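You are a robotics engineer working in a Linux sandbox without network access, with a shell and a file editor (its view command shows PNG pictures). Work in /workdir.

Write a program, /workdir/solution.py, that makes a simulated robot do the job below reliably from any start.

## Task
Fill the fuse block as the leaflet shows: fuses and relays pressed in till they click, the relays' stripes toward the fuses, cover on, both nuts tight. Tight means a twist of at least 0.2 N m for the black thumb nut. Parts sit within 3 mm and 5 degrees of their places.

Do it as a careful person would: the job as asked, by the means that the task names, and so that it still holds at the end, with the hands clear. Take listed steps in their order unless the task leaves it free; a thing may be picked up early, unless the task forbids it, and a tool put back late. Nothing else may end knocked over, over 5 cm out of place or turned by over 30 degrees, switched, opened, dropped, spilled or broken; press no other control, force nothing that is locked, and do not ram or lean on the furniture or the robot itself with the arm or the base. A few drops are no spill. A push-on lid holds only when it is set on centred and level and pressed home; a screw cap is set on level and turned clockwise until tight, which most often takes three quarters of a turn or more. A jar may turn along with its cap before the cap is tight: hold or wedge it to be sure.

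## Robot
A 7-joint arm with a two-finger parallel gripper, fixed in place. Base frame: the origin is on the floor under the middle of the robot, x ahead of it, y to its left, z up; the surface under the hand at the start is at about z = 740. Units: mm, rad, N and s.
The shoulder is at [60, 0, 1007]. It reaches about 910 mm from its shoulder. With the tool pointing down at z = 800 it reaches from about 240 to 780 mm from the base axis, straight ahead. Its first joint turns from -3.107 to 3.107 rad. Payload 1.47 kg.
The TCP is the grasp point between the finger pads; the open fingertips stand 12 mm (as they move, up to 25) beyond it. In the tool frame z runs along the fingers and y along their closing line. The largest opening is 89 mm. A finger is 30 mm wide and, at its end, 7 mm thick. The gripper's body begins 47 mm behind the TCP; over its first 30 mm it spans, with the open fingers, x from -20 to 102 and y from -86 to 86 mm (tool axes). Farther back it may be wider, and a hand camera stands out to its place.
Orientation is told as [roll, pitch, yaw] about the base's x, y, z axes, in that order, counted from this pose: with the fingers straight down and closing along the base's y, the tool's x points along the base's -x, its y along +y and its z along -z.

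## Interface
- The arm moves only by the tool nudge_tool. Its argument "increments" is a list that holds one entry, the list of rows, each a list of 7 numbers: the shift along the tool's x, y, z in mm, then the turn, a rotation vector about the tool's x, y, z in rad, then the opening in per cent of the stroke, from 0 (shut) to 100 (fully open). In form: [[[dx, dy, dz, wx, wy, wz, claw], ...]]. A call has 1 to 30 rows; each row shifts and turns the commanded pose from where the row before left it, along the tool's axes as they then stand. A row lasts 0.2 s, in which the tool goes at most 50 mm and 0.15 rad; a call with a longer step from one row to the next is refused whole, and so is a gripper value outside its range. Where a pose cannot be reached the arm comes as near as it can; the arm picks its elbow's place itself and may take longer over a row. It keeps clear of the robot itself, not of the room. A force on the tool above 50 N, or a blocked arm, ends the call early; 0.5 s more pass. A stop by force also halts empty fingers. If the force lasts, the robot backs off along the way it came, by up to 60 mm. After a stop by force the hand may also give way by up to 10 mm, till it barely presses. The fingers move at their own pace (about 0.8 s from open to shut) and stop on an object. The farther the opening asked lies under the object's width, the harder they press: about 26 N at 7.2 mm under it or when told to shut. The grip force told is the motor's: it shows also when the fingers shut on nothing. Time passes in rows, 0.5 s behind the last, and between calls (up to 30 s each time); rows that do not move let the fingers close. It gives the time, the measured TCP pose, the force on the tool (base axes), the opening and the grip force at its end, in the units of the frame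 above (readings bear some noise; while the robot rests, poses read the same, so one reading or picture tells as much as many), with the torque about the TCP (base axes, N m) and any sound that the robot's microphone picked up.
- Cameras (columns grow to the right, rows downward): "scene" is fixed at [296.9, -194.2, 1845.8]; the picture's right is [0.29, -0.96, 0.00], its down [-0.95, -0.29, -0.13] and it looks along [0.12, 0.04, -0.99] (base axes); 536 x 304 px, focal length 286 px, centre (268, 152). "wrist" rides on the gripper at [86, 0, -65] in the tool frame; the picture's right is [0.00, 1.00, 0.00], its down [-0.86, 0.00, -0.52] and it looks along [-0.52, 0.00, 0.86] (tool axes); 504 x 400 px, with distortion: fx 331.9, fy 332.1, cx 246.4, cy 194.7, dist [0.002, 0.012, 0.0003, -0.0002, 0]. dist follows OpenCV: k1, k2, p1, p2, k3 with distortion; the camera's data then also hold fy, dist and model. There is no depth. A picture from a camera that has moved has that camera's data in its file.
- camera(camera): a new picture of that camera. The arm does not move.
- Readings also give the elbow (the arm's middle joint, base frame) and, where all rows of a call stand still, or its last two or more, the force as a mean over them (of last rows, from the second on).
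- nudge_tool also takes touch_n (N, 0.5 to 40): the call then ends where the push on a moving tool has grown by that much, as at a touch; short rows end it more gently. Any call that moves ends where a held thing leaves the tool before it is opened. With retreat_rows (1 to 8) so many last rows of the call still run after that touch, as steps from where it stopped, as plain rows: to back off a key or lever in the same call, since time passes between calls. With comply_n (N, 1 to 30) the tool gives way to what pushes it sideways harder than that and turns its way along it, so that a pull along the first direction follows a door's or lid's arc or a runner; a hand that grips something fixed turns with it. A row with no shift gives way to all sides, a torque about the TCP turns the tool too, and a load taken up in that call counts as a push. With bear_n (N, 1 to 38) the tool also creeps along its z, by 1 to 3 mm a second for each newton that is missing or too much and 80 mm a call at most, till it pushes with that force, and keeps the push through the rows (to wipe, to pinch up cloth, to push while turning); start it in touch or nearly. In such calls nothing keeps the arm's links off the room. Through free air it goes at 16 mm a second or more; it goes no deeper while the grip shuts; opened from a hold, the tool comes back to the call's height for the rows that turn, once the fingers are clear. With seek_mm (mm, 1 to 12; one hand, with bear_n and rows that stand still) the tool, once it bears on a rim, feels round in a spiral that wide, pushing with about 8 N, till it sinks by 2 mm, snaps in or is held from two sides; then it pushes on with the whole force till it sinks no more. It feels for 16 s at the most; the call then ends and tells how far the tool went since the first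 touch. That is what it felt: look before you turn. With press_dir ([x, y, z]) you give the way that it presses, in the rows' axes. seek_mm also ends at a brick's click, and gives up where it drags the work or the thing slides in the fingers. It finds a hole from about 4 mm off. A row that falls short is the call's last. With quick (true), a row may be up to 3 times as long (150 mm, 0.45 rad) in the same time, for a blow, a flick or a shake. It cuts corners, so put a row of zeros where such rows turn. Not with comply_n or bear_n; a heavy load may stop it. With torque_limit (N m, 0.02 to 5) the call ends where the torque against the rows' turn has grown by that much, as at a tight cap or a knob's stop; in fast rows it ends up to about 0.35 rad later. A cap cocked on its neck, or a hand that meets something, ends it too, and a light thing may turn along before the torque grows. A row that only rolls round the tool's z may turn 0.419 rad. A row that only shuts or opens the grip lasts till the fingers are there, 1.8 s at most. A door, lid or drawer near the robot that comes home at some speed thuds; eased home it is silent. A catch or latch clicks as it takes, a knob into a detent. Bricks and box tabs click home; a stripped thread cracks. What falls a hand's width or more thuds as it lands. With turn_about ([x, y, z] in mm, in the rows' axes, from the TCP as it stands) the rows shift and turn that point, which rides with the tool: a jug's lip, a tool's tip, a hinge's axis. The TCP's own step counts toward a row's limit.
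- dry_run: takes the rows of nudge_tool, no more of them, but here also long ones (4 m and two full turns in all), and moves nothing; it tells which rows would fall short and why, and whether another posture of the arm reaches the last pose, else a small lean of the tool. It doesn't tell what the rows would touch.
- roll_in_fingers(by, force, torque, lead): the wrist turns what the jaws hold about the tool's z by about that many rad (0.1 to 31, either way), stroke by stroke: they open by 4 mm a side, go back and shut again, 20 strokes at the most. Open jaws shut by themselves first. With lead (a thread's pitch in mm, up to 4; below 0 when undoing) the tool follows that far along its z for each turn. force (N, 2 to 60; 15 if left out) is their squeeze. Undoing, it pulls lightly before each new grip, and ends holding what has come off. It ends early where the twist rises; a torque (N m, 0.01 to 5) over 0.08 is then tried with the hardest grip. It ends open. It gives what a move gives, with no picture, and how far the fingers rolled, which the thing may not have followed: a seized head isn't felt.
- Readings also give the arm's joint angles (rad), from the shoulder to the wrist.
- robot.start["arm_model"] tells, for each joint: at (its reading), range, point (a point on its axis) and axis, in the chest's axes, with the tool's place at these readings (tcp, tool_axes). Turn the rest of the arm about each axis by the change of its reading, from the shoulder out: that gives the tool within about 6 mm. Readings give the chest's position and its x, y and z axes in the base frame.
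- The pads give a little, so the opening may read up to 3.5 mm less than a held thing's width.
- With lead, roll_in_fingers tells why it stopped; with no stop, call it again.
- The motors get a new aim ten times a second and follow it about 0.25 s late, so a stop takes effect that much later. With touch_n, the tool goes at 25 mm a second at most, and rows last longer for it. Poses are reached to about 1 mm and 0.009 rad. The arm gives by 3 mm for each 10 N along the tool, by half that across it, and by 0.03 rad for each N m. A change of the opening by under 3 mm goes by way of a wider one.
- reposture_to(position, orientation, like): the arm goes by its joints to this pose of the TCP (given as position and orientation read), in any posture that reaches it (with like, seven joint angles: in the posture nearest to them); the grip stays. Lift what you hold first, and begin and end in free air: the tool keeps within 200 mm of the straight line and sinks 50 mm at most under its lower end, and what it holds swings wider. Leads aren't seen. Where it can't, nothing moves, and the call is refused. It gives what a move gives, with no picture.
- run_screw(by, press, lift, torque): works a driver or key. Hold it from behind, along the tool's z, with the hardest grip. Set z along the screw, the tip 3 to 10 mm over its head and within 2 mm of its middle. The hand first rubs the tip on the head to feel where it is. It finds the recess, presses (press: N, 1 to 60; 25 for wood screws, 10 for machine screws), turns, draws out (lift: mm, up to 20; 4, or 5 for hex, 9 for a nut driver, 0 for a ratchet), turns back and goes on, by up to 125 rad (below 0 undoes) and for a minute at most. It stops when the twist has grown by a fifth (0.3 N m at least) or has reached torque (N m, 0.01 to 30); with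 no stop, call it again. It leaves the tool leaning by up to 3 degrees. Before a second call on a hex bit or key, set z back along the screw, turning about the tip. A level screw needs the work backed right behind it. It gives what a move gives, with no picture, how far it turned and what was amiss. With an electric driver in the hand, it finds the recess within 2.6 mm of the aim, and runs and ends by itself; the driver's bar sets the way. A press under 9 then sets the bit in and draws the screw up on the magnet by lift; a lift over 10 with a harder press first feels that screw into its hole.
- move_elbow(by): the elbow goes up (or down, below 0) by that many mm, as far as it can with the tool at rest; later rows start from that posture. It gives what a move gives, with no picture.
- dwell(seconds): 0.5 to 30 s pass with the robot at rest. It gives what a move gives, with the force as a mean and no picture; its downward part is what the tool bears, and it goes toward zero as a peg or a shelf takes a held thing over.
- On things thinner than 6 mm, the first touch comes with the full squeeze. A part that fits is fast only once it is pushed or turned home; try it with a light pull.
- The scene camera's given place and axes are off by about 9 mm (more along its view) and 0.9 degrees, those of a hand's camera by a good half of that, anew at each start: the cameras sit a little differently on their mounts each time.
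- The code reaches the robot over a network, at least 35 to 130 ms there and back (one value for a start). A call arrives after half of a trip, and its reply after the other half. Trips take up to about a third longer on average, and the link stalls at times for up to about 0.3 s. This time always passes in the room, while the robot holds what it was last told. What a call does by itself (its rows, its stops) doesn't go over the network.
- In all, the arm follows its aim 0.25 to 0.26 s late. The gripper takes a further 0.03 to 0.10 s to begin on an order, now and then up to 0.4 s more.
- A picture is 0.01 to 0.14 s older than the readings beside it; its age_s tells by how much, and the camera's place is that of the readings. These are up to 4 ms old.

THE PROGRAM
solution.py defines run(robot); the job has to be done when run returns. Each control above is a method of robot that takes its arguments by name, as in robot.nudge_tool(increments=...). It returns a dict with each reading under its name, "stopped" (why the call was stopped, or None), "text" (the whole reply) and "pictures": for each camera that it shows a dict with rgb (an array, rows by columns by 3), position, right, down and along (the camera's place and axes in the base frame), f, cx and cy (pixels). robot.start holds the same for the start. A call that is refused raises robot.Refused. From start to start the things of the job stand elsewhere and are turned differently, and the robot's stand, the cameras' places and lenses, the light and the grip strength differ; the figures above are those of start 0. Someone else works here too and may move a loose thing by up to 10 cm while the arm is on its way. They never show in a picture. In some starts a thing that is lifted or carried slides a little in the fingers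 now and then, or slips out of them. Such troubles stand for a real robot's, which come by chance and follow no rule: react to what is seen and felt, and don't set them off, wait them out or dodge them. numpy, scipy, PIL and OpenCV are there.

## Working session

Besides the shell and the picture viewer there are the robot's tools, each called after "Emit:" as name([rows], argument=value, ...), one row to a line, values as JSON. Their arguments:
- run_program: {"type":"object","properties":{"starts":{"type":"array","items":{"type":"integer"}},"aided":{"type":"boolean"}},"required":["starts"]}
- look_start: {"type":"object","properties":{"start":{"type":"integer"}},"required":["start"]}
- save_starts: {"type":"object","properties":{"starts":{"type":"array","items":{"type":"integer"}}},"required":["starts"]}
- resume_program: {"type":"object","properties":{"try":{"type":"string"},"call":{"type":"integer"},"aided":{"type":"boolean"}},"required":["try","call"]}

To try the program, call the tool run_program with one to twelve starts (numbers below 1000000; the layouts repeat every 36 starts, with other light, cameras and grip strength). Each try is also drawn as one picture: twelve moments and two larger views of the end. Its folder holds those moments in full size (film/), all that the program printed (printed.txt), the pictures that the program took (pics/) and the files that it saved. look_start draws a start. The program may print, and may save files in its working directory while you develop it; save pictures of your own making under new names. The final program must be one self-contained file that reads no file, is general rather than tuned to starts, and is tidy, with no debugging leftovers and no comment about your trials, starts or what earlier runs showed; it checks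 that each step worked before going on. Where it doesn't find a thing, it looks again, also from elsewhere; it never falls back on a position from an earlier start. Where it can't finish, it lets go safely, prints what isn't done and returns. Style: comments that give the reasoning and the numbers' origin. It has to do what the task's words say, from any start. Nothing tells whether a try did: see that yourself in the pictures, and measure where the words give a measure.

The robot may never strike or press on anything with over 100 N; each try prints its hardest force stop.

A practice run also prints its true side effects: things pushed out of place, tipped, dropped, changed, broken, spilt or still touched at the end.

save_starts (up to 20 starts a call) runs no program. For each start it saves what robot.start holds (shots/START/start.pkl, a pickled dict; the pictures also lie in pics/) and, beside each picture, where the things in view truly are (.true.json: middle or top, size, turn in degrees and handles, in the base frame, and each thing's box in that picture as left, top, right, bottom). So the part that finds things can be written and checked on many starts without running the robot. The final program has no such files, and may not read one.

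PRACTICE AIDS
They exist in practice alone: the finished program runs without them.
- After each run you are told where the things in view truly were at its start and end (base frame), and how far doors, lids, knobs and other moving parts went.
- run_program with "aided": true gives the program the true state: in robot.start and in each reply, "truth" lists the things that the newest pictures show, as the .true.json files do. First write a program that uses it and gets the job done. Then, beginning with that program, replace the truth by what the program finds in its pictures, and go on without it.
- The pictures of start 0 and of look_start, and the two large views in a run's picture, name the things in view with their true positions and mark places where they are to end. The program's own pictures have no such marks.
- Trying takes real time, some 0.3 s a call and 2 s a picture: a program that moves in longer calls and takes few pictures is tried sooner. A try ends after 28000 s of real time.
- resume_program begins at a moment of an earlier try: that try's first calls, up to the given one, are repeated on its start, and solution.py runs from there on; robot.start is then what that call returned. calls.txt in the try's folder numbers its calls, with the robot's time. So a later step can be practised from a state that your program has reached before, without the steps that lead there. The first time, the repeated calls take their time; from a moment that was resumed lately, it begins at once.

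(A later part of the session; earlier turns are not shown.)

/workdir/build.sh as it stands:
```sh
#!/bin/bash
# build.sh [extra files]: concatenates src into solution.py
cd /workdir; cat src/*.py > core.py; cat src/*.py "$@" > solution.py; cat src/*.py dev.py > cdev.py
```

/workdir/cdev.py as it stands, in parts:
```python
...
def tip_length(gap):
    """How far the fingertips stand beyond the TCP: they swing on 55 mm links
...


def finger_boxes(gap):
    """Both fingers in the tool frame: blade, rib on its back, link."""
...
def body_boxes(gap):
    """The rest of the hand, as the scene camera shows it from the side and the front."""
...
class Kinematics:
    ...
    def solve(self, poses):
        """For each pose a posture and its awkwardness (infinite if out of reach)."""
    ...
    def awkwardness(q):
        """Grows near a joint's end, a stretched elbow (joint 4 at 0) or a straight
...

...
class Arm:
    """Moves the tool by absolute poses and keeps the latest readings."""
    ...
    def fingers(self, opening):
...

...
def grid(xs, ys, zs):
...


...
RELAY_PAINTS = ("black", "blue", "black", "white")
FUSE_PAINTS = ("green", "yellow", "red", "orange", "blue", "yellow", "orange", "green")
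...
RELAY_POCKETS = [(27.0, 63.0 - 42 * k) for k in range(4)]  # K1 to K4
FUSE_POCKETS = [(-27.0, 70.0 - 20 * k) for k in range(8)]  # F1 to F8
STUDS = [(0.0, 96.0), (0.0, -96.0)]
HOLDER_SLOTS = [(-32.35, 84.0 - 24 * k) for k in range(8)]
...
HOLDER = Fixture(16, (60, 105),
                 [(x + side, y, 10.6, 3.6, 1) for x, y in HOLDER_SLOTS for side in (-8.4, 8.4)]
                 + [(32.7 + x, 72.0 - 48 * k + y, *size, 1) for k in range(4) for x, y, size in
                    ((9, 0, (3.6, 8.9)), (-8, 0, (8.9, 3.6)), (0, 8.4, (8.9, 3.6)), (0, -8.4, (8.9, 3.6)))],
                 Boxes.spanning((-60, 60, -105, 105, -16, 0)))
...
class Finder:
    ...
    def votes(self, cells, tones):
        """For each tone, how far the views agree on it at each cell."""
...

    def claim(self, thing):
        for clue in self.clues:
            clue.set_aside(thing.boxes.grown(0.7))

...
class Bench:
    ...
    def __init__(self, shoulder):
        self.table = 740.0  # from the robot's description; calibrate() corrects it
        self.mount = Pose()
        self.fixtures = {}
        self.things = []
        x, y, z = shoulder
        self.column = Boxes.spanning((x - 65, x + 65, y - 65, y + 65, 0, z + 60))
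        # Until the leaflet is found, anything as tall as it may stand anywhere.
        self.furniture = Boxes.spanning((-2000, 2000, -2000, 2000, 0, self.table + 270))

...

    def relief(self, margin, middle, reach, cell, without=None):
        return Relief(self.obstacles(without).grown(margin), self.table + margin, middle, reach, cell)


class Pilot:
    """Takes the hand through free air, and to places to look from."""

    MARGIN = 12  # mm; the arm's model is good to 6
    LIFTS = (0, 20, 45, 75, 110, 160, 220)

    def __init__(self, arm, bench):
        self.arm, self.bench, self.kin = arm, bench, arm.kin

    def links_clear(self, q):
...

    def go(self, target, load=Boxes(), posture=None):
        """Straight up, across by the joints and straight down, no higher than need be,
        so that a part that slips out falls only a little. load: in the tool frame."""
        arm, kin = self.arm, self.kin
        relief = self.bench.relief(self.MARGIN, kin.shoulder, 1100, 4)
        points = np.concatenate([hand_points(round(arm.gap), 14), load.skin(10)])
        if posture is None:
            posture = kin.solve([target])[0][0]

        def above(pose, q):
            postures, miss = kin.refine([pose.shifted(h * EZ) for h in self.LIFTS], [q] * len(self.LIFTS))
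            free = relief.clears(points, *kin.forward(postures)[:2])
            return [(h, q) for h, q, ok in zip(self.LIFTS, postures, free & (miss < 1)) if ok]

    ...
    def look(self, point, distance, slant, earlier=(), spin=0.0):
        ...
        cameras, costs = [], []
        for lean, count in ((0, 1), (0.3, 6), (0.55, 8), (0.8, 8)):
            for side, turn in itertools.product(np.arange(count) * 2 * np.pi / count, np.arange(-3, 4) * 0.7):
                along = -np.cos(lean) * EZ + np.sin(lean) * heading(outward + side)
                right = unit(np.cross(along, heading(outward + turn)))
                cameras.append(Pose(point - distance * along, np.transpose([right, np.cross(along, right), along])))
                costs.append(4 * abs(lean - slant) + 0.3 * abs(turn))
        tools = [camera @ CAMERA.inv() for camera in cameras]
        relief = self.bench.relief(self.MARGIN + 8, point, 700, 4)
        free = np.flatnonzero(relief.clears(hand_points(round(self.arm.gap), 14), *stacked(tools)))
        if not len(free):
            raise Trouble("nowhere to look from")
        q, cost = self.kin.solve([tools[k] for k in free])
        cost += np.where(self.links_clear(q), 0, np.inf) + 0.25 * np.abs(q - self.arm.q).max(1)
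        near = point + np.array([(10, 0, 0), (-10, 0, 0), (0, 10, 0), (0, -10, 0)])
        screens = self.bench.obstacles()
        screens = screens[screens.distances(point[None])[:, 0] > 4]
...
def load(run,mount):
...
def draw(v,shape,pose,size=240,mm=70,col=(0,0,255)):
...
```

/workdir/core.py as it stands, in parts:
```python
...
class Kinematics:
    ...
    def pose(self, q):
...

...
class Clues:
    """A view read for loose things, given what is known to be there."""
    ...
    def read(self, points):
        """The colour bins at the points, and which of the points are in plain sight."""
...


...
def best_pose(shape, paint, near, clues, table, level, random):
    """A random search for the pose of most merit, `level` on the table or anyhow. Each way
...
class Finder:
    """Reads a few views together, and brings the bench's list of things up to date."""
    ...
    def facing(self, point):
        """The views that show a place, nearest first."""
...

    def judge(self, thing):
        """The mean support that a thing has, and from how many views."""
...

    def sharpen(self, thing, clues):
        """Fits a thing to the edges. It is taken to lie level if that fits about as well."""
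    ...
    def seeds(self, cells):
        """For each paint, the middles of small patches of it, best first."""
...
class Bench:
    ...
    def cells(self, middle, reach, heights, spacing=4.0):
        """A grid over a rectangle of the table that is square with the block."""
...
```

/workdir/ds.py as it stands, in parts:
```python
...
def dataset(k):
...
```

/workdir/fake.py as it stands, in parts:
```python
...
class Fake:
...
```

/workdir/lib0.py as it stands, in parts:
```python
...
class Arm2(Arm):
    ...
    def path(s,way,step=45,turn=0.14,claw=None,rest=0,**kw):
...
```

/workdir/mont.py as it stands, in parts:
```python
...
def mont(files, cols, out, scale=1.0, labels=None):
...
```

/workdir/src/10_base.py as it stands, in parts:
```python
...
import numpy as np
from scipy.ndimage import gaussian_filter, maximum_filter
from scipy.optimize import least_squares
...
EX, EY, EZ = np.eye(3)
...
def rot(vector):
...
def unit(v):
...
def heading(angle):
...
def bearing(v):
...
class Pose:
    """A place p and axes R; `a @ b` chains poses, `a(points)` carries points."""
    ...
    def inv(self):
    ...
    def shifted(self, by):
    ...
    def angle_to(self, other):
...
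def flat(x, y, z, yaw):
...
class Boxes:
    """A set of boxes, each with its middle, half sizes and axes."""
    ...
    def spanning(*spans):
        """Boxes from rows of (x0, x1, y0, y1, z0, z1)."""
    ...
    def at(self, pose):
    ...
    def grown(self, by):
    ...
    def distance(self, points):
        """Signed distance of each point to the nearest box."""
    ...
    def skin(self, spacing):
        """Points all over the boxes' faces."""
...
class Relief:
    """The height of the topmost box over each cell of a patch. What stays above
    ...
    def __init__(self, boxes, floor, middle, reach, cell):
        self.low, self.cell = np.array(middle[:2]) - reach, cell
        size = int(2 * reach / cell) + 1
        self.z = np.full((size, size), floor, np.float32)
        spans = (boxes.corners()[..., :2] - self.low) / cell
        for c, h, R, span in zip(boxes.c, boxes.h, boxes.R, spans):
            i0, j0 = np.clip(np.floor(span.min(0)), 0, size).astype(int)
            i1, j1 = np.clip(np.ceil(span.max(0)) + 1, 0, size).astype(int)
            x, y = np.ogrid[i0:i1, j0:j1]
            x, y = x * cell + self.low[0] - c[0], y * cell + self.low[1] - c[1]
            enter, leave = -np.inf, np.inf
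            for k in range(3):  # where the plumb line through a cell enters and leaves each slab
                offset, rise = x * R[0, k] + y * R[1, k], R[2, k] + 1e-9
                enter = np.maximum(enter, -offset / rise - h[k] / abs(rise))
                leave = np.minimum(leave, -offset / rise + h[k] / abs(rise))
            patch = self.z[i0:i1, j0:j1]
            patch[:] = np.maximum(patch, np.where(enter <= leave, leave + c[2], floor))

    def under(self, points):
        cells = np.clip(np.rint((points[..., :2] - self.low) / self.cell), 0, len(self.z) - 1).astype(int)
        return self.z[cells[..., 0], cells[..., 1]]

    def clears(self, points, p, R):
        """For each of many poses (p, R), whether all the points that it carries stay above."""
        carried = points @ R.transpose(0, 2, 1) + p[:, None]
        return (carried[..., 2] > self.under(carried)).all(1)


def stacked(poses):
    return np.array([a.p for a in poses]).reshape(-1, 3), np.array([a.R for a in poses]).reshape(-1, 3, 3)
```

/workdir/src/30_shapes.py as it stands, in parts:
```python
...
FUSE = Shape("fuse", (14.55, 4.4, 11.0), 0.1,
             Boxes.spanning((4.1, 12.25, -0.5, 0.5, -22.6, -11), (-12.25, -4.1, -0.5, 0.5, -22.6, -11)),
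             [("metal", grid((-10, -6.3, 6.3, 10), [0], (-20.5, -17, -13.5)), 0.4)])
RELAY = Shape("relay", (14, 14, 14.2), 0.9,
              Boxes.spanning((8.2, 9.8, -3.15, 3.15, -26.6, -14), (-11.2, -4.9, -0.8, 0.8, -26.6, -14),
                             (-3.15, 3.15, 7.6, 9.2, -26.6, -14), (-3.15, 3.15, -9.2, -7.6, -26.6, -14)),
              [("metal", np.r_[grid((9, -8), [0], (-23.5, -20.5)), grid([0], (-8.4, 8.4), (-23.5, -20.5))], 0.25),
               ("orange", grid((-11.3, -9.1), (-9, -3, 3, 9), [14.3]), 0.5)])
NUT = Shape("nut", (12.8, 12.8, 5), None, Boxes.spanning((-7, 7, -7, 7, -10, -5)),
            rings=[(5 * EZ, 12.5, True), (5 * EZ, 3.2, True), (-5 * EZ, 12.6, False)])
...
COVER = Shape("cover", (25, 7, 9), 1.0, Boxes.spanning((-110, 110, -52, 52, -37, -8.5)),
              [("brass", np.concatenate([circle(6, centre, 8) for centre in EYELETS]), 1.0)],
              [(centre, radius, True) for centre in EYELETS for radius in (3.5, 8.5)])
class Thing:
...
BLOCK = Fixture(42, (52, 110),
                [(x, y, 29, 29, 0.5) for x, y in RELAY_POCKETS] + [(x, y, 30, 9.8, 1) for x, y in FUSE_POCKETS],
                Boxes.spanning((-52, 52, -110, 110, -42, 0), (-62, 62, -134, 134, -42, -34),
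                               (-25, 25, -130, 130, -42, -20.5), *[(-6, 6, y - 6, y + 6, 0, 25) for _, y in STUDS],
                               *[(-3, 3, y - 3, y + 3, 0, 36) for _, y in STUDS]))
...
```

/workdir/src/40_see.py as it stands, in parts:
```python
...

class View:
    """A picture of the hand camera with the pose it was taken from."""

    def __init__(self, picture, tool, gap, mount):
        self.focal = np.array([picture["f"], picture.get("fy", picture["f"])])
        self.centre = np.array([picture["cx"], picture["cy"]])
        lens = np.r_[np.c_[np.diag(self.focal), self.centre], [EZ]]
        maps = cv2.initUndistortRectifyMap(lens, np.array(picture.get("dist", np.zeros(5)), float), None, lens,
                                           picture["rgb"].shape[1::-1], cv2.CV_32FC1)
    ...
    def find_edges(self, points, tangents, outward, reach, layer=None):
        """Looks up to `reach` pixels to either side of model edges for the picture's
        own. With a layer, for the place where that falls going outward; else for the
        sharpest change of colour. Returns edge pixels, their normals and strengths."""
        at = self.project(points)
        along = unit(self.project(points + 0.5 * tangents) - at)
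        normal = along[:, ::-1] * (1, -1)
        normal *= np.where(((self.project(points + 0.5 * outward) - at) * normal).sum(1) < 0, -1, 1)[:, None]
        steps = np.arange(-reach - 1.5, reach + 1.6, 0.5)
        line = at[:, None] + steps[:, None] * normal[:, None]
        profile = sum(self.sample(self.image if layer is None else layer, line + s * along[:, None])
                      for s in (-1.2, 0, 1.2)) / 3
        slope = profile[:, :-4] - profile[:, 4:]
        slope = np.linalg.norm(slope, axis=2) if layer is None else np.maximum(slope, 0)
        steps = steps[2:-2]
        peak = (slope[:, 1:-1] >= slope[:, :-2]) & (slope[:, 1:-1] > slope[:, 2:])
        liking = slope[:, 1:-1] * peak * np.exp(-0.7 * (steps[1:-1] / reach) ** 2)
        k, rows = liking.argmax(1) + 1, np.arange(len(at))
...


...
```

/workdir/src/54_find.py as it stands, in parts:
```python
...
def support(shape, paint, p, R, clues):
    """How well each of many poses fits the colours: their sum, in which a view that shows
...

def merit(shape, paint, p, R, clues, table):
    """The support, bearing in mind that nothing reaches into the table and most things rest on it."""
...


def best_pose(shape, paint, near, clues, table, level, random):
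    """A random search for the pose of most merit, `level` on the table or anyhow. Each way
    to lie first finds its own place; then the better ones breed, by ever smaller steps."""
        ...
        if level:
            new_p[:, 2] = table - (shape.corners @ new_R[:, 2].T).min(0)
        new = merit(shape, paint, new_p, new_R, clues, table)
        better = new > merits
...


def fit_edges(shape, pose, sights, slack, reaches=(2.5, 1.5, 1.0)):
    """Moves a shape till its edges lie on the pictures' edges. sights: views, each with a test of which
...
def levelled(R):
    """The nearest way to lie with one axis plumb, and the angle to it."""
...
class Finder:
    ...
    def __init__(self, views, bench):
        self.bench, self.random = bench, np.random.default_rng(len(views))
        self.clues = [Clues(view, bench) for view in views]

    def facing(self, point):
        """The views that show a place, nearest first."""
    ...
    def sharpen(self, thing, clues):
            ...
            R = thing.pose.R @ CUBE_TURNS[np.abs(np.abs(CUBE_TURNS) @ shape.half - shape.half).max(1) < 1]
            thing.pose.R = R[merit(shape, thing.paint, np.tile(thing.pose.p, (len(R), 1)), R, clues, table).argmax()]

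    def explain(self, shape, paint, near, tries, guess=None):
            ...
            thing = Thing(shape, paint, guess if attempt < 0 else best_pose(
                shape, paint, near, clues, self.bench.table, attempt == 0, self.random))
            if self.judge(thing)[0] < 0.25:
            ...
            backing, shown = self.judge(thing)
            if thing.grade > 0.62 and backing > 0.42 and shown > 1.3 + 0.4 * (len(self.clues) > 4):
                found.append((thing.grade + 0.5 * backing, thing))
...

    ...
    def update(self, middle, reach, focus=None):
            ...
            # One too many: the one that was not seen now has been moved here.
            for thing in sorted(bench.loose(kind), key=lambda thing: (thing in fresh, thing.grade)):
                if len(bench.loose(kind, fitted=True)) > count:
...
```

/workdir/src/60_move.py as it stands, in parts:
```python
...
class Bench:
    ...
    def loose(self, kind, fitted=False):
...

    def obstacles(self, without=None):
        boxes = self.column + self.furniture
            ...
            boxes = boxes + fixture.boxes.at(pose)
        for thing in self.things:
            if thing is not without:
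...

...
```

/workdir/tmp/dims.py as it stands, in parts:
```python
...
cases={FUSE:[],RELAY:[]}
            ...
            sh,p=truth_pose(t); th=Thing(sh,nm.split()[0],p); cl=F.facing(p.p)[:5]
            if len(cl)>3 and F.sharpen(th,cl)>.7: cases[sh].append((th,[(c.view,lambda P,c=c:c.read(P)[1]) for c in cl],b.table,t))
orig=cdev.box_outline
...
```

```bash
cd /workdir && cat > tmp/dr.py <<'EOF'
import sys; sys.path.insert(0,'/workdir')
from ds import *
from mont import mont
ims=[];lab=[]
for k,nm,c0 in eval(sys.argv[1]):
    b,v,n,tr,st=dataset(k); F=Finder(v[n-10:],b); c0=np.array(c0,float)
    sh={'relay':RELAY,'fuse':FUSE,'nut':NUT,'cover':COVER}[nm.split()[-1]]; paint=nm.split()[0]
    S=F.seeds(b.cells(b.fixtures[BLOCK]((-60,-50,0)),(290,580),(5,14,25,37,50)))[paint]
    i=np.linalg.norm(S-c0,axis=1).argmin(); print(nm,'seed',i,S[i]); cl=F.facing(S[i]); best=None
    for a in range(4):
        th=Thing(sh,paint,best_pose(sh,paint,S[i],cl,b.table,a==0,F.random)); j=F.judge(th); F.sharpen(th,cl)
        print('  ',th.pose.p,th.pose.R[2],np.array([*j,*F.judge(th),th.grade]))
        if best is None or th.grade>best.grade: best=th
        if sh is NUT: break
    for c in cl[:7]: ims.append(draw(c.view,sh,best.pose))
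    while len(ims)%7: ims.append(ims[-1]*0)
mont(ims,7,'tmp/m.png',1.0)
EOF
python tmp/dr.py "[(14,'white relay',(689,-183,754)),(30,'black nut',(363,91,747)),(34,'black relay',(572,52,768)),(35,'black nut',(409,254,747))]"
```

```text
white relay seed 0 [ 696.14 -171.38  765.08]
   [ 692.93 -177.22  754.08] [-0.  1.  0.] [0.92 6.62 0.91 6.62 0.58]
   [ 692.93 -177.22  754.08] [0. 1. 0.] [0.93 6.7  0.91 6.62 0.58]
   [ 692.93 -177.22  754.08] [-0.  1. -0.] [0.93 6.7  0.91 6.62 0.58]
   [ 692.93 -177.22  754.08] [ 0.  1. -0.] [0.93 6.68 0.91 6.62 0.58]
black nut seed 3 [362.97  89.19 754.47]
   [362.27  89.82 750.47] [0. 0. 1.] [0.52 2.81 0.41 2.81 0.86]
black relay seed 18 [578.72  62.85 754.59]
   [579.34  62.28 766.73] [0.11 0.03 0.99] [0.28 3.45 0.2  3.34 0.4 ]
   [579.98  63.24 767.99] [-0.12 -0.45  0.88] [0.31 3.39 0.15 3.34 0.35]
   [574.98  56.82 773.13] [-0.29  0.05  0.96] [0.71 3.48 0.68 3.64 0.4 ]
   [574.77  57.06 772.34] [-0.31  0.1   0.95] [0.74 3.48 0.67 3.68 0.4 ]
black nut seed 1 [409.02 250.05 745.44]
   [409.94 253.81 750.44] [0. 0. 1.] [0.51 2.   0.36 2.   0.97]
```

View /workdir/tmp/m.png

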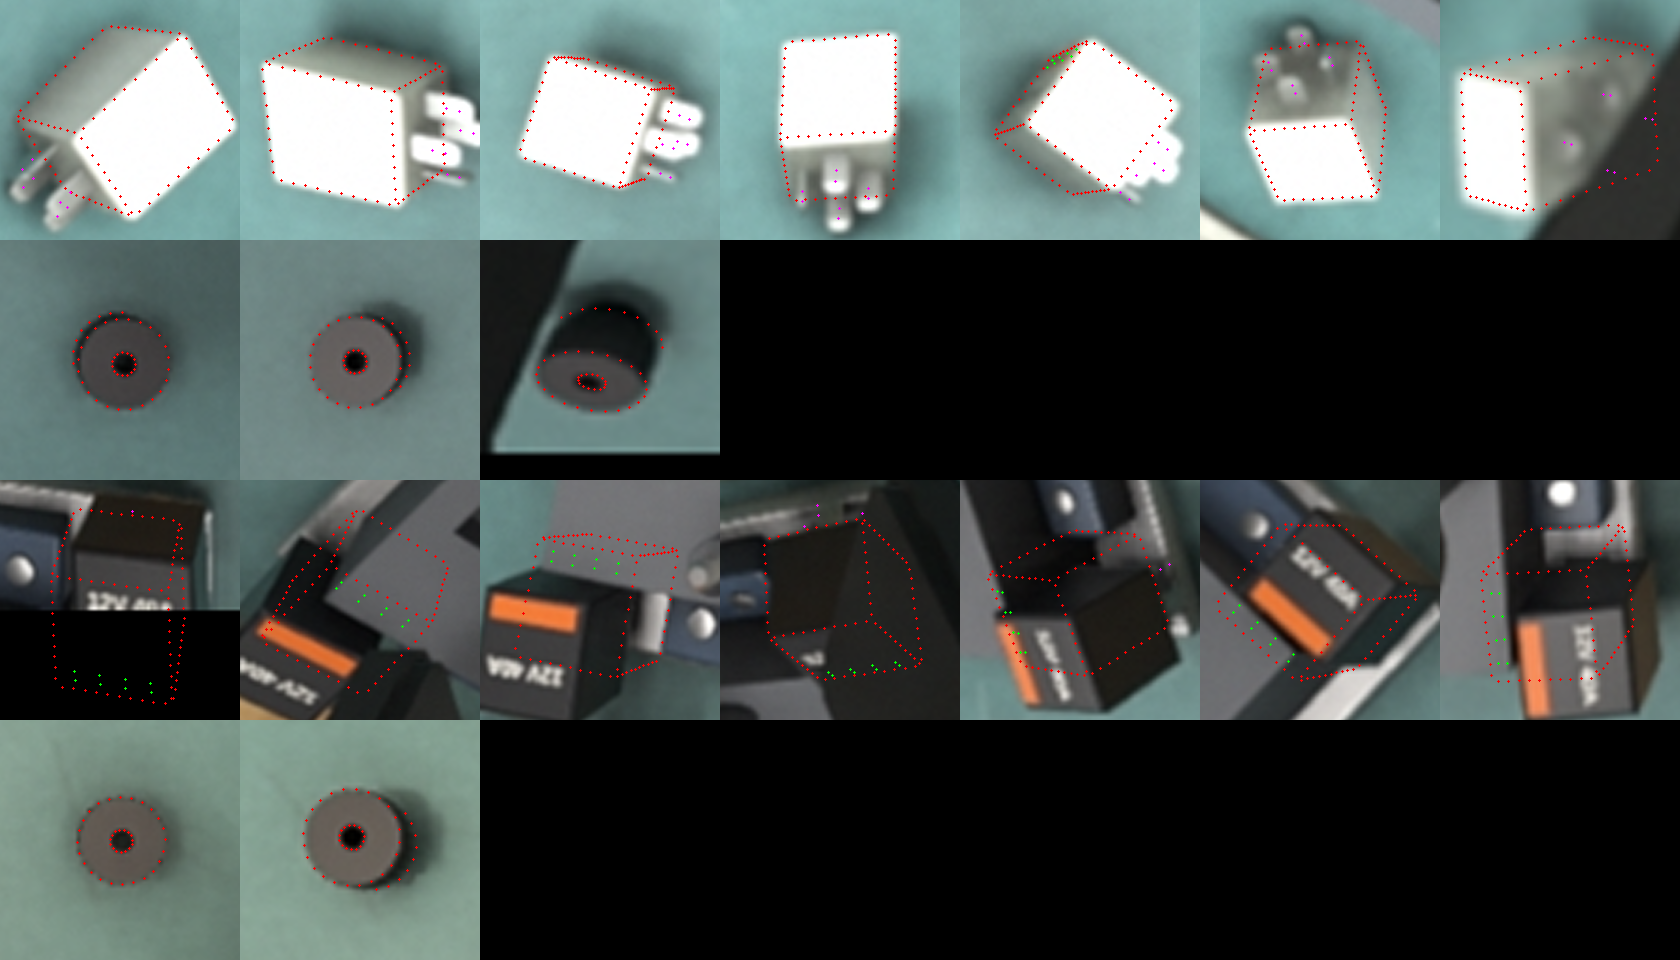

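```bash
cd /workdir && python - <<'EOF'
s=open('src/54_find.py').read()
old=s[s.index("def merit("):s.index("def best_pose(")]
new='''def merit(shape, paint, p, R, clues, ground):
    """The support, bearing in mind that nothing reaches into the `ground` or floats above it.
    Legs may stand in slots."""
    core, corners = (points @ R.transpose(0, 2, 1) + p[:, None] for points in (shape.core, shape.corners))
    buried = (core[..., 2] < ground.under(core)).mean(1)
    sunk = np.maximum(ground.z.min() - corners[..., 2].min(1), 0)
    floating = np.clip((corners[..., 2] - ground.under(corners)).min(1), 0, 12)
    return support(shape, paint, p, R, clues)[0] - len(clues) * (buried + 0.04 * sunk + 0.004 * floating)


'''
s=s.replace(old,new)
s=s.replace("def best_pose(shape, paint, near, clues, table, level, random):","def best_pose(shape, paint, near, clues, ground, level, random):")
s=s.replace("`level` on the table or anyhow","`level` on the ground or anyhow")
s=s.replace('''            new_p[:, 2] = table - (shape.corners @ new_R[:, 2].T).min(0)
        new = merit(shape, paint, new_p, new_R, clues, table)''','''            new_p[:, 2] = ground.under(new_p) + 1 - (shape.corners @ new_R[:, 2].T).min(0)
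        new = merit(shape, paint, new_p, new_R, clues, ground)''')
s=s.replace("R, clues, table).argmax()]","R, clues, self.ground).argmax()]").replace("near, clues, self.bench.table, attempt","near, clues, self.ground, attempt")
s=s.replace('''        self.clues = [Clues(view, bench) for view in views]
''','''        self.clues = [Clues(view, bench) for view in views]
        self.ground = Relief(bench.fixed().grown(-1), bench.table - 1, bench.fixtures[BLOCK].p, 450, 1)
''')
s=s.replace("thing.grade > 0.62 and backing > 0.42 and shown","thing.grade > 0.55 and backing > 0.3 and thing.grade + 0.5 * backing > 0.95 and shown")
s=s.replace('''            for thing in sorted(bench.loose(kind), key=lambda thing: (thing in fresh, thing.grade)):''','''            for thing in sorted(bench.loose(kind), key=lambda thing: thing.grade if thing in fresh else 0.75):''')
open('src/54_find.py','w').write(s)
s=open('src/60_move.py').read()
old=s[s.index("    def obstacles(self"):s.index("        for thing in self.things:")]
new='''    def fixed(self):
        return sum((fixture.boxes.at(pose) for fixture, pose in self.fixtures.items()), Boxes())

    def obstacles(self, without=None):
        boxes = self.column + self.furniture + self.fixed()
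'''
s=s.replace(old,new); open('src/60_move.py','w').write(s)
s=open('src/40_see.py').read()
s=s.replace('''        slope = profile[:, :-4] - profile[:, 4:]
''','''        level = profile.reshape(len(at), -1).mean(1).reshape((-1,) + (1,) * (profile.ndim - 1)) + 10
        profile = level / GAMMA * ((profile + 10) / level) ** GAMMA
        slope = profile[:, :-4] - profile[:, 4:]
''').replace("class View:","GAMMA = 1.0\n\n\nclass View:")
open('src/40_see.py','w').write(s)
EOF
./build.sh; python - <<'EOF'
import re
s=open('/workdir/tmp/dims.py').read()
s=s[:s.index("orig=")]+'''
for sh in (FUSE,RELAY):
    for g in (1,1.5,2.2):
        cdev.GAMMA=g
        for r in (.1,.9):
            sh.rounding=r; o=[]
            for th,s,table,t in cases[sh][::2]:
                p,met=fit_edges(sh,th.pose,s,np.array([2,2,2,3,3,3.]),(1.5,1.0)); o.append((met,np.degrees(levelled(p.R)[1]),p.p[2]-table))
            print(sh.name,g,r,np.mean(o,0),np.std(o,0)[2].round(2))
'''
s=s.replace("F.sharpen(th,cl)>.7","(F.sharpen(th,cl),th.grade)[1]>.7")
open('/workdir/tmp/dims.py','w').write(s)
EOF
python tmp/dims.py
```

```text
fuse 1 0.1 [0.86 1.46 4.67] 0.34
fuse 1 0.9 [0.85 2.31 4.76] 0.42
fuse 1.5 0.1 [0.86 1.52 4.58] 0.33
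fuse 1.5 0.9 [0.84 2.45 4.69] 0.42
fuse 2.2 0.1 [0.83 1.53 4.52] 0.36
fuse 2.2 0.9 [0.81 2.48 4.65] 0.41
relay 1 0.1 [ 0.89  1.06 26.46] 0.25
relay 1 0.9 [ 0.91  0.78 26.56] 0.18
relay 1.5 0.1 [ 0.88  1.01 26.44] 0.24
relay 1.5 0.9 [ 0.88  0.86 26.55] 0.19
relay 2.2 0.1 [ 0.86  0.93 26.43] 0.25
relay 2.2 0.9 [ 0.86  1.02 26.55] 0.2
```

```bash
cd /workdir && python - <<'EOF'
s=open('src/40_see.py').read()
s=s.replace('''        level = profile.reshape(len(at), -1).mean(1).reshape((-1,) + (1,) * (profile.ndim - 1)) + 10
        profile = level / GAMMA * ((profile + 10) / level) ** GAMMA
''','').replace("GAMMA = 1.0\n\n\n","")
open('src/40_see.py','w').write(s)
EOF
./build.sh; (python tmp/det.py "[2,0,4,7,14]" > tmp/a.txt &  python tmp/det.py "[15,16,26,30,34,35]"; wait; cat tmp/a.txt)
```

```text
15 missing [] 13.3
16 missing [] 12.3
26 missing [] 14.0
30 missing [] 10.4   black nut     e[-0.7 -1.2  1. ] tilt 0/0 [0.4  2.81 0.86]
34 missing [] 26.6
35 missing [] 15.3   black nut     e[ 0.9 -0.2  0.9] tilt 0/0 [0.37 2.   0.97]
2 missing [] 14.4
0 missing [] 24.4
4 missing [] 16.5   green fuse    e[-1.1 -0.2  0.8] tilt 90/90 [1.25 5.67 0.71]
7 missing [] 15.5   orange fuse   e[-0.3  0.9  0.4] tilt 0/1 [0.55 4.62 0.79]   black nut     e[0.4 2.1 0.9] tilt 0/0 [0.45 3.   0.82]
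14 missing [] 18.2   white relay   e[-0.2  1.1  0.1] tilt 90/90 [0.91 6.62 0.58]
```

```bash
cd /workdir
python - <<'EOF'
s=open('src/10_base.py').read()
old=s[s.index("    def clears(self"):s.index("def stacked(")]
new='''    def rise(self, points, p, R):
        """For each of many poses (p, R), how far it has to go up for all the points that it carries to be above."""
        carried = points.astype(np.float32) @ R.transpose(0, 2, 1).astype(np.float32) + p[:, None].astype(np.float32)
        return np.maximum((self.under(carried) - carried[..., 2]).max(1), 0)

    def clears(self, points, p, R):
        return self.rise(points, p, R) == 0


'''
s=s.replace(old,new)
s=s.replace("self.low, self.cell = np.array(middle[:2]) - reach, cell","self.low, self.cell = np.float32(middle[:2]) - np.float32(reach), cell")
s=s.replace("len(self.z) - 1).astype(int)","len(self.z) - 1).astype(np.int32)")
open('src/10_base.py','w').write(s)
s=open('src/60_move.py').read()
old=s[s.index("    def relief(self"):s.index("class Pilot:")]
new='''    def airspace(self, margin):
        """The floor for travel. A loose thing may have been moved anywhere: the tallest is 46 mm high."""
        return Relief(self.obstacles().grown(margin), self.table + 46 + margin / 2, self.shoulder, 1100, 4)


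'''
s=s.replace(old,new).replace("self.bench.relief(self.MARGIN, kin.shoulder, 1100, 4)","self.bench.airspace(self.MARGIN)").replace("self.bench.relief(self.MARGIN + 8, point, 700, 4)","self.bench.airspace(self.MARGIN + 2)")
s=s.replace("        self.things = []\n","        self.things = []\n        self.bare = np.zeros((0, 3))  # places with nothing but mat round them\n        self.shoulder = shoulder\n")
open('src/60_move.py','w').write(s)
s=open('src/54_find.py').read()
s=s.replace('''    def claim(self''','''    def bare(self, middle, reach):
        """The places with plain mat for 40 mm all round."""
        cells = self.bench.cells(middle, reach, [0], 8.0)[:, :, 0]
        mat = self.votes(cells, ["mat"])[0] > 0.4
        return cells[distance_transform_edt(np.pad(mat, 1))[1:-1, 1:-1] >= 5]

    def claim(self''')
open('src/54_find.py','w').write(s)
s=open('src/10_base.py').read()
s=s.replace("import gaussian_filter","import distance_transform_edt, gaussian_filter"); open('src/10_base.py','w').write(s)
EOF
cat > src/70_plan.py <<'EOF'
# ---------------------------------------------------------------- planning a move

PLAY = 3.5  # mm between each finger and a thing before it is taken and after it is let go


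@functools.cache
def swept_hand(width, opening):
    """Points on all that the hand fills while it shuts from an opening onto a width,
    with 0.8 mm to spare at the fingers and 5 at the body, whose size is less certain."""
    g, tip = opening / 2, max(tip_length(width), tip_length(opening))
    blades = Boxes.spanning(*[(-15, 15, s * (width / 2 + 1.6), s * (g + 7), tip - 43, tip) for s in (1, -1)])
    backs = finger_boxes(opening)[[1, 2, 4, 5]]
    return np.concatenate([blades.grown(0.8).skin(3.6), backs.grown(0.8).skin(7), body_boxes(opening).grown(5).skin(15)])


def turn_between(a, b):
    return rot(unit(np.cross(a, b)) * np.arccos(np.clip(a @ b, -1, 1)))


class Grips:
    """The ways to take a thing by the two faces across one of its axes, with the fingers closing
    along `across`. If that is not quite the axis, the thing will turn to suit the pads."""

    LEANS = np.radians([0, 12, 25, 38, 45, 52, 58])

    def __init__(self, thing, axis, across, play, ground, arm):
        shape, pose = thing.shape, thing.pose
        self.thing, self.ground, self.axis = thing, ground, axis
        self.skew = 0 if shape.turned else np.arccos(np.clip(abs(across @ pose.R[:, axis]), 0, 1))
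        self.pose = Pose(pose.p, turn_between(pose.R[:, axis], across) @ pose.R)
        # Across z, one pad bears on the tips of the legs.
        low, high = -shape.foot if axis == 2 else -shape.half[axis], shape.half[axis]
        self.width = high - low
        self.middle = self.pose(np.eye(3)[axis] * (low + high) / 2)
        solid = shape.corners if axis == 2 else shape.corners[:8]
        reach = high if shape.turned else np.abs((pose(solid) - self.middle) @ across).max()
        self.opening = 2 * (reach + play)
        self.hand = swept_hand(round(self.width, 1), round(self.opening))
        self.hand_after = swept_hand(round(self.width, 1), round(self.width + 2 * PLAY))
        self.face = self.pose(grid(*[[0] if k == axis else np.arange(0.5 - h, h) for k, h in enumerate(shape.half)]))
        self.tips = self.pose(shape.boxes.c[1:] * (1, 1, 0) - shape.foot * EZ) if axis == 2 else None
        self.up = unit(EZ - across[2] * across)
        others = np.delete(self.pose.R, axis, 1).T
        down = max(np.r_[others, -others], key=lambda v: -v[2])
        sideways = np.cross(across, self.up)
        rows = []
        for lean, flip, side in itertools.product(np.r_[self.LEANS, -self.LEANS[1:]], (1, -1),
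                                                  (0, -6, 6) if shape.turned else range(-18, 19, 6)):
            y, z = flip * across, rot(lean * across) @ down
            # The fingertips start 6 mm past the thing's middle; what is in their way lifts them.
            rows.append((Pose(self.middle + side * sideways + (6 - tip_length(self.width)) * z,
                              np.transpose([np.cross(y, z), y, z])), abs(side) / 30 + (play < PLAY) + 3 * self.skew))
        self.p, self.R = stacked([row[0] for row in rows])
        self.p, self.cost = self.lifted(self.p, self.R), np.array([row[1] for row in rows])
        self.keep(self.area(self.p, self.R) > 15)
        self.q, awkward = arm.reach(self.p, self.R)
        self.cost += awkward
        self.keep(np.isfinite(awkward))

    def keep(self, which):
        for name in ("p", "R", "cost", "q"):
            if hasattr(self, name):
                setattr(self, name, getattr(self, name)[which])

    def lifted(self, p, R):
        for _ in range(1 if self.up[2] > 0.999 else 3):
            p = p + np.outer(self.ground.rise(self.hand, p, R), self.up) / self.up[2]
        return p

    def area(self, p, R):
        """How many mm² of the thing's side a pad covers."""
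        def under_pad(points):
            x, _, z = np.moveaxis((points - p[:, None]) @ R, -1, 0)
            return (np.abs(x) < 15) & (z < tip_length(self.width)) & (z > tip_length(self.width) - 35)

        area = under_pad(self.face).sum(1)
        return area if self.tips is None else area * (under_pad(self.tips).mean(1) > 0.7) / 2

    def toward(self, goal, ground, least, straight):
        """The better grips that also leave room for the hand with the thing at a goal."""
        carry = goal @ self.pose.inv()
        rows = np.flatnonzero(((carry.R @ self.R)[:, 2, 2] < (-0.999 if straight else -0.5)))
        p, R = self.p[rows], self.R[rows]
        p = self.lifted(p + np.outer(ground.rise(self.hand_after, carry(p), carry.R @ R), carry.R[2]), R)
        area = self.area(p, R)
        cost = np.where(area < least, np.inf, self.cost[rows] + 60 / (area + 1))
        best = [k for k in np.argsort(cost)[:6] if np.isfinite(cost[k])]
        free = ground.rise(self.hand_after, carry(p[best]), carry.R @ R[best]) < 0.4
        return [Move(self, Pose(p[k], R[k]), self.q[rows[k]], goal, cost[k]) for k, ok in zip(best, free) if ok]


class Move:
    """One pick and place. held: the thing's pose in the tool frame; goal: where it is to go."""

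    def __init__(self, grips, tool, posture, goal, cost):
        self.grips, self.tool, self.posture, self.goal, self.cost = grips, tool, posture, goal, cost
        self.thing, self.held = grips.thing, tool.inv() @ grips.pose
        self.purpose = self.end_posture = None

    @property
    def end(self):
        return self.goal @ self.held.inv()


class Planner:
    """A part goes into its place only when it is held straight from above. One that lies on its side is
    first stood up: taken with the hand leaning one way and set down with it leaning the other, a relay on
    its pins, a fuse in the holder. Where it lies badly for that, it is first moved to a bare spot."""

    def __init__(self, pilot, bench):
        self.pilot, self.bench, self.kin = pilot, bench, pilot.kin
        self.failed = []  # tool poses of picks that went wrong

    def reach(self, p, R):
        """Postures for tool poses, and their awkwardness."""
        if not len(p):
            return np.zeros((0, 7)), np.zeros(0)
        q, awkward = self.kin.solve([Pose(*pose) for pose in zip(p, R)])
        return q, np.where(self.pilot.links_clear(q), awkward, np.inf)

    def ground(self, point, without, extra=Boxes()):
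        return Relief(self.bench.obstacles(without) + extra, self.bench.table, point, 300, 0.8)

    def grips(self, thing, rough, moved=None):
        """`rough` ones leave in doubt how the thing sits in the fingers."""
        shape, R = thing.shape, thing.pose.R
        ground = self.ground(thing.pose.p, moved or thing, thing.boxes[1:] if shape is COVER else Boxes())
        if shape.turned:
            ways = [(0, heading(angle)) for angle in np.radians(np.arange(0, 180, 22.5))]
        else:
            axes = [k for k in ([1] if shape is COVER else range(2 + rough)) if abs(R[2, k]) < 0.6]
            ways = [(k, R[:, k]) for k in axes]
            ways += [(k, heading(bearing(R[:, k]) + skew)) for k in axes for skew in (-0.35, 0, 0.35)
                     if rough and shape is not COVER and (skew or abs(R[2, k]) > 0.05)]
        found = [Grips(thing, k, across, play, ground, self) for k, across in ways for play in (PLAY, 1.6)]
        return [grips for grips in found if len(grips.p)]

    def choose(self, purpose, grips, goals, least, straight=False, moved=None):
        """The best of the moves to any of the goals, or None."""
        moves, grounds = [], {}
        for goal, way in itertools.product(goals, grips):
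            place = tuple(goal.p[:2].round())
            if place not in grounds:
                grounds[place] = self.ground(goal.p, moved or way.thing)
            moves += way.toward(goal, grounds[place], least, straight)
        for move, q, awkward in zip(moves, *self.reach(*stacked([move.end for move in moves]))):
            move.purpose, move.end_posture = purpose, q
            move.cost += awkward + sum(1.5 * (np.linalg.norm(tool.p - move.tool.p) < 12 and tool.angle_to(move.tool) < 0.3)
                                       for tool in self.failed)
        return min((move for move in moves if np.isfinite(move.cost)), key=lambda move: move.cost, default=None)

    def spots(self, thing):
        """Bare places, roomy, in easy reach and near the thing; best first."""
        bench, cells = self.bench, self.bench.bare
        room = bench.obstacles(thing).distance(cells + 10 * EZ)
        away = np.linalg.norm((cells - bench.shoulder)[:, :2], axis=1)
        cost = (np.maximum(90 - room, 0) / 25 + np.maximum(abs(away - 470) - 70, 0) / 40
                + np.linalg.norm(cells - thing.pose.p, axis=1) / 400)
        cost[room < np.linalg.norm(thing.shape.corners[:, :2], axis=1).max() + 22] = np.inf
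        for _ in range(12):
            if not np.isfinite(cost).any():
                return
            spot = cells[cost.argmin()]
            cost[np.linalg.norm(cells - spot, axis=1) < 50] = np.inf
            yield spot

    def resting(self, shape, spot, R):
        return Pose(spot - EZ * (shape.corners @ R[2]).min(), R)

    def stand_up(self, thing, grips, moved=None):
        if thing.shape is FUSE:
            holder, others = self.bench.fixtures[HOLDER], self.bench.obstacles(moved or thing)
            # The blades go 9 of their 11.6 mm into the slots before the fingers let go.
            slots = [holder @ flat(x, y, FUSE.foot - 9, turn) for x, y in HOLDER_SLOTS[1:] for turn in (0, np.pi)]
            slots = [slot for slot in slots if others.distance(slot(FUSE.corners[1:8:2])).min() > 14]
            return self.choose("slot", grips, slots, 36, moved=moved)
        for spot in self.spots(moved or thing):
            goals = [self.resting(thing.shape, spot, rot(turn * EZ)) for turn in np.arange(8) * np.pi / 4]
            if move := self.choose("table", grips, goals, 110, moved=moved):
                return move

    def shift(self, thing):
        """A move to a bare spot, the same side up, from where the thing can be stood up if it needs to be."""
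        shape, grips = thing.shape, self.grips(thing, rough=True)
        R = levelled(thing.pose.R)[0]
        for spot in self.spots(thing) if grips else ():
            # Legs that point away from the robot let the hand lean in from the near side.
            outward = bearing(spot - self.bench.shoulder) - bearing(-R[:, 2])
            for turn in (0, 0.6, -0.6, 1.2, -1.2, 1.8, -1.8, 3.1):
                goal = self.resting(shape, spot, rot((outward + turn) * EZ) @ R)
                move = self.choose("table", grips, [goal], 22)
                then = Thing(*thing.kind, goal)
                if move and (abs(R[2, 2]) > 0.5 or self.stand_up(then, self.grips(then, False, thing), thing)):
                    return move

    def plan(self, thing, places):
        """The next move on a thing's way to one of its places, or None."""
        grips = self.grips(thing, rough=False)
        move = self.choose("place", grips, places, 150, straight=True)
        if not move or move.cost > 4:
            standing = thing.shape is FUSE and thing.pose.R[2, 2] > 0.9
            move = move or (None if standing else self.stand_up(thing, grips))
        if not move or move.cost > 4:
            move = self.shift(thing) or move
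        return move


def places_of(shape, number, block):
    """The poses that a thing may have at home. The heights were felt with the fingertips."""
    if shape is RELAY:
        return [block @ Pose((*RELAY_POCKETS[number], 6.1))]
    if shape is FUSE:
        return [block @ flat(*FUSE_POCKETS[number], 2.2, turn) for turn in (0, np.pi)]
    if shape is COVER:
        return [block @ flat(0, 0, 37, turn) for turn in (np.pi / 2, -np.pi / 2)]
    return [block @ flat(*STUDS[number], 38, turn) for turn in np.arange(8) * np.pi / 4]


EOF
./build.sh; cat > tmp/pl.py <<'EOF'
import sys; sys.path.insert(0,'/workdir')
from ds import *
from fake import Fake
import cdev
SH={s.name:s for s in (FUSE,RELAY,NUT,COVER)}
def setup(k):
    b,v,n,tr,st=dataset(k); F=Finder(v[n-10:],b); b.bare=F.bare(b.fixtures[BLOCK]((-60,-50,0)),(290,580))
    b.things=[Thing(SH[s],c,Pose(p,R)) for s,c,p,R in pickle.load(open(f'tmp/things{k}.pkl','rb'))]
    return b,Planner(Pilot(Arm(Fake(k,cdev)),b),b)
def tilt(T): return int(round(np.degrees(np.arccos(np.clip(-T.R[2,2],-1,1)))*(1 if T.R[2,0]>-.01 else -1)))
if __name__=='__main__':
  for k in eval(sys.argv[1]):
    b,P=setup(k); print('==',k,len(b.bare)); t0=time.time()
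    jobs=[(RELAY,p,i) for i,p in enumerate(RELAY_PAINTS)]+[(FUSE,p,i) for i,p in enumerate(FUSE_PAINTS)]+[(COVER,'grey',0),(NUT,'black',0),(NUT,'black',1)]
    for sh,paint,i in jobs:
        th=b.loose((sh,paint))[0]; out=[]; t=time.time(); d=np.linalg.norm((th.pose.p-b.shoulder)[:2])
        for step in range(5):
            mv=P.plan(th,places_of(sh,i,b.fixtures[BLOCK]))
            if not mv: out.append('NONE'); th.pose=places_of(sh,i,b.fixtures[BLOCK])[0]; break
            g=mv.grips; out.append('%s(ax%d%s%s %d>%d A%d c%.1f)'%(mv.purpose,g.axis,' skew%d'%np.degrees(g.skew) if g.skew>.01 else '',' tight' if g.opening<g.width+5 else '',tilt(mv.tool),tilt(mv.end),g.area(*stacked([mv.tool]))[0],mv.cost))
            th.pose=mv.goal.shifted(-2*EZ*(mv.purpose=='slot'))
            if mv.purpose=='place': break
        th.fitted=True
        if len(sys.argv)>2 or 'NONE' in out or len(out)>3 or 'tight' in str(out) or 'skew' in str(out) or 'ax2' in str(out): print('  %-12s d%d'%(th,d),*out,'%.0fs'%(time.time()-t))
    print('   time',round(time.time()-t0))
EOF
python tmp/pl.py "[0]" v
```

```text
== 0 3567
  black relay  d481 table(ax0 -38>52 A228 c1.3) place(ax1 0>0 A532 c0.1) 1s
  blue relay   d639 table(ax0 52>-38 A488 c0.5) place(ax0 0>0 A532 c0.3) 1s
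  black relay  d346 place(ax1 0>0 A252 c0.3) 0s
  white relay  d431 place(ax0 0>0 A532 c0.4) 0s
  green fuse   d633 slot(ax0 -38>52 A36 c2.2) place(ax1 0>0 A348 c0.3) 1s
  yellow fuse  d759 slot(ax0 58>-32 A61 c1.4) table(ax1 0>0 A493 c0.4) table(ax1 0>0 A493 c0.3) table(ax1 0>0 A493 c0.3) table(ax0 -38>-38 A168 c0.6) 8s
  red fuse     d748 table(ax0 -12>-12 A110 c0.8) slot(ax0 58>-32 A59 c1.4) place(ax1 0>0 A348 c0.3) 3s
  orange fuse  d741 table(ax0 -12>-12 A110 c0.8) slot(ax0 52>-38 A51 c1.7) table(ax1 -12>-12 A490 c0.4) table(ax1 0>0 A493 c0.3) table(ax1 0>0 A493 c0.3) 8s
  blue fuse    d492 table(ax2 0>0 A116 c0.7) slot(ax0 58>-32 A61 c1.8) place(ax1 0>0 A348 c0.3) 2s
  yellow fuse  d455 slot(ax0 -38>52 A36 c2.2) table(ax1 0>0 A493 c0.4) table(ax1 0>0 A493 c0.4) table(ax1 0>0 A493 c0.4) table(ax1 0>0 A493 c0.4) 9s
  orange fuse  d471 table(ax2 skew5 16>0 A116 c1.8) slot(ax0 52>-38 A51 c2.5) place(ax1 0>0 A348 c0.3) 2s
  green fuse   d637 table(ax0 0>0 A160 c0.6) slot(ax0 52>-38 A53 c2.0) table(ax1 -12>-12 A489 c0.4) table(ax1 0>0 A493 c0.4) table(ax1 -45>-45 A482 c0.4) 7s
  grey cover   d593 place(ax1 0>0 A450 c0.4) 0s
  black nut    d352 place(ax0 0>0 A260 c0.3) 1s
  black nut    d346 place(ax0 0>0 A260 c0.4) 1s
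   time 45
```

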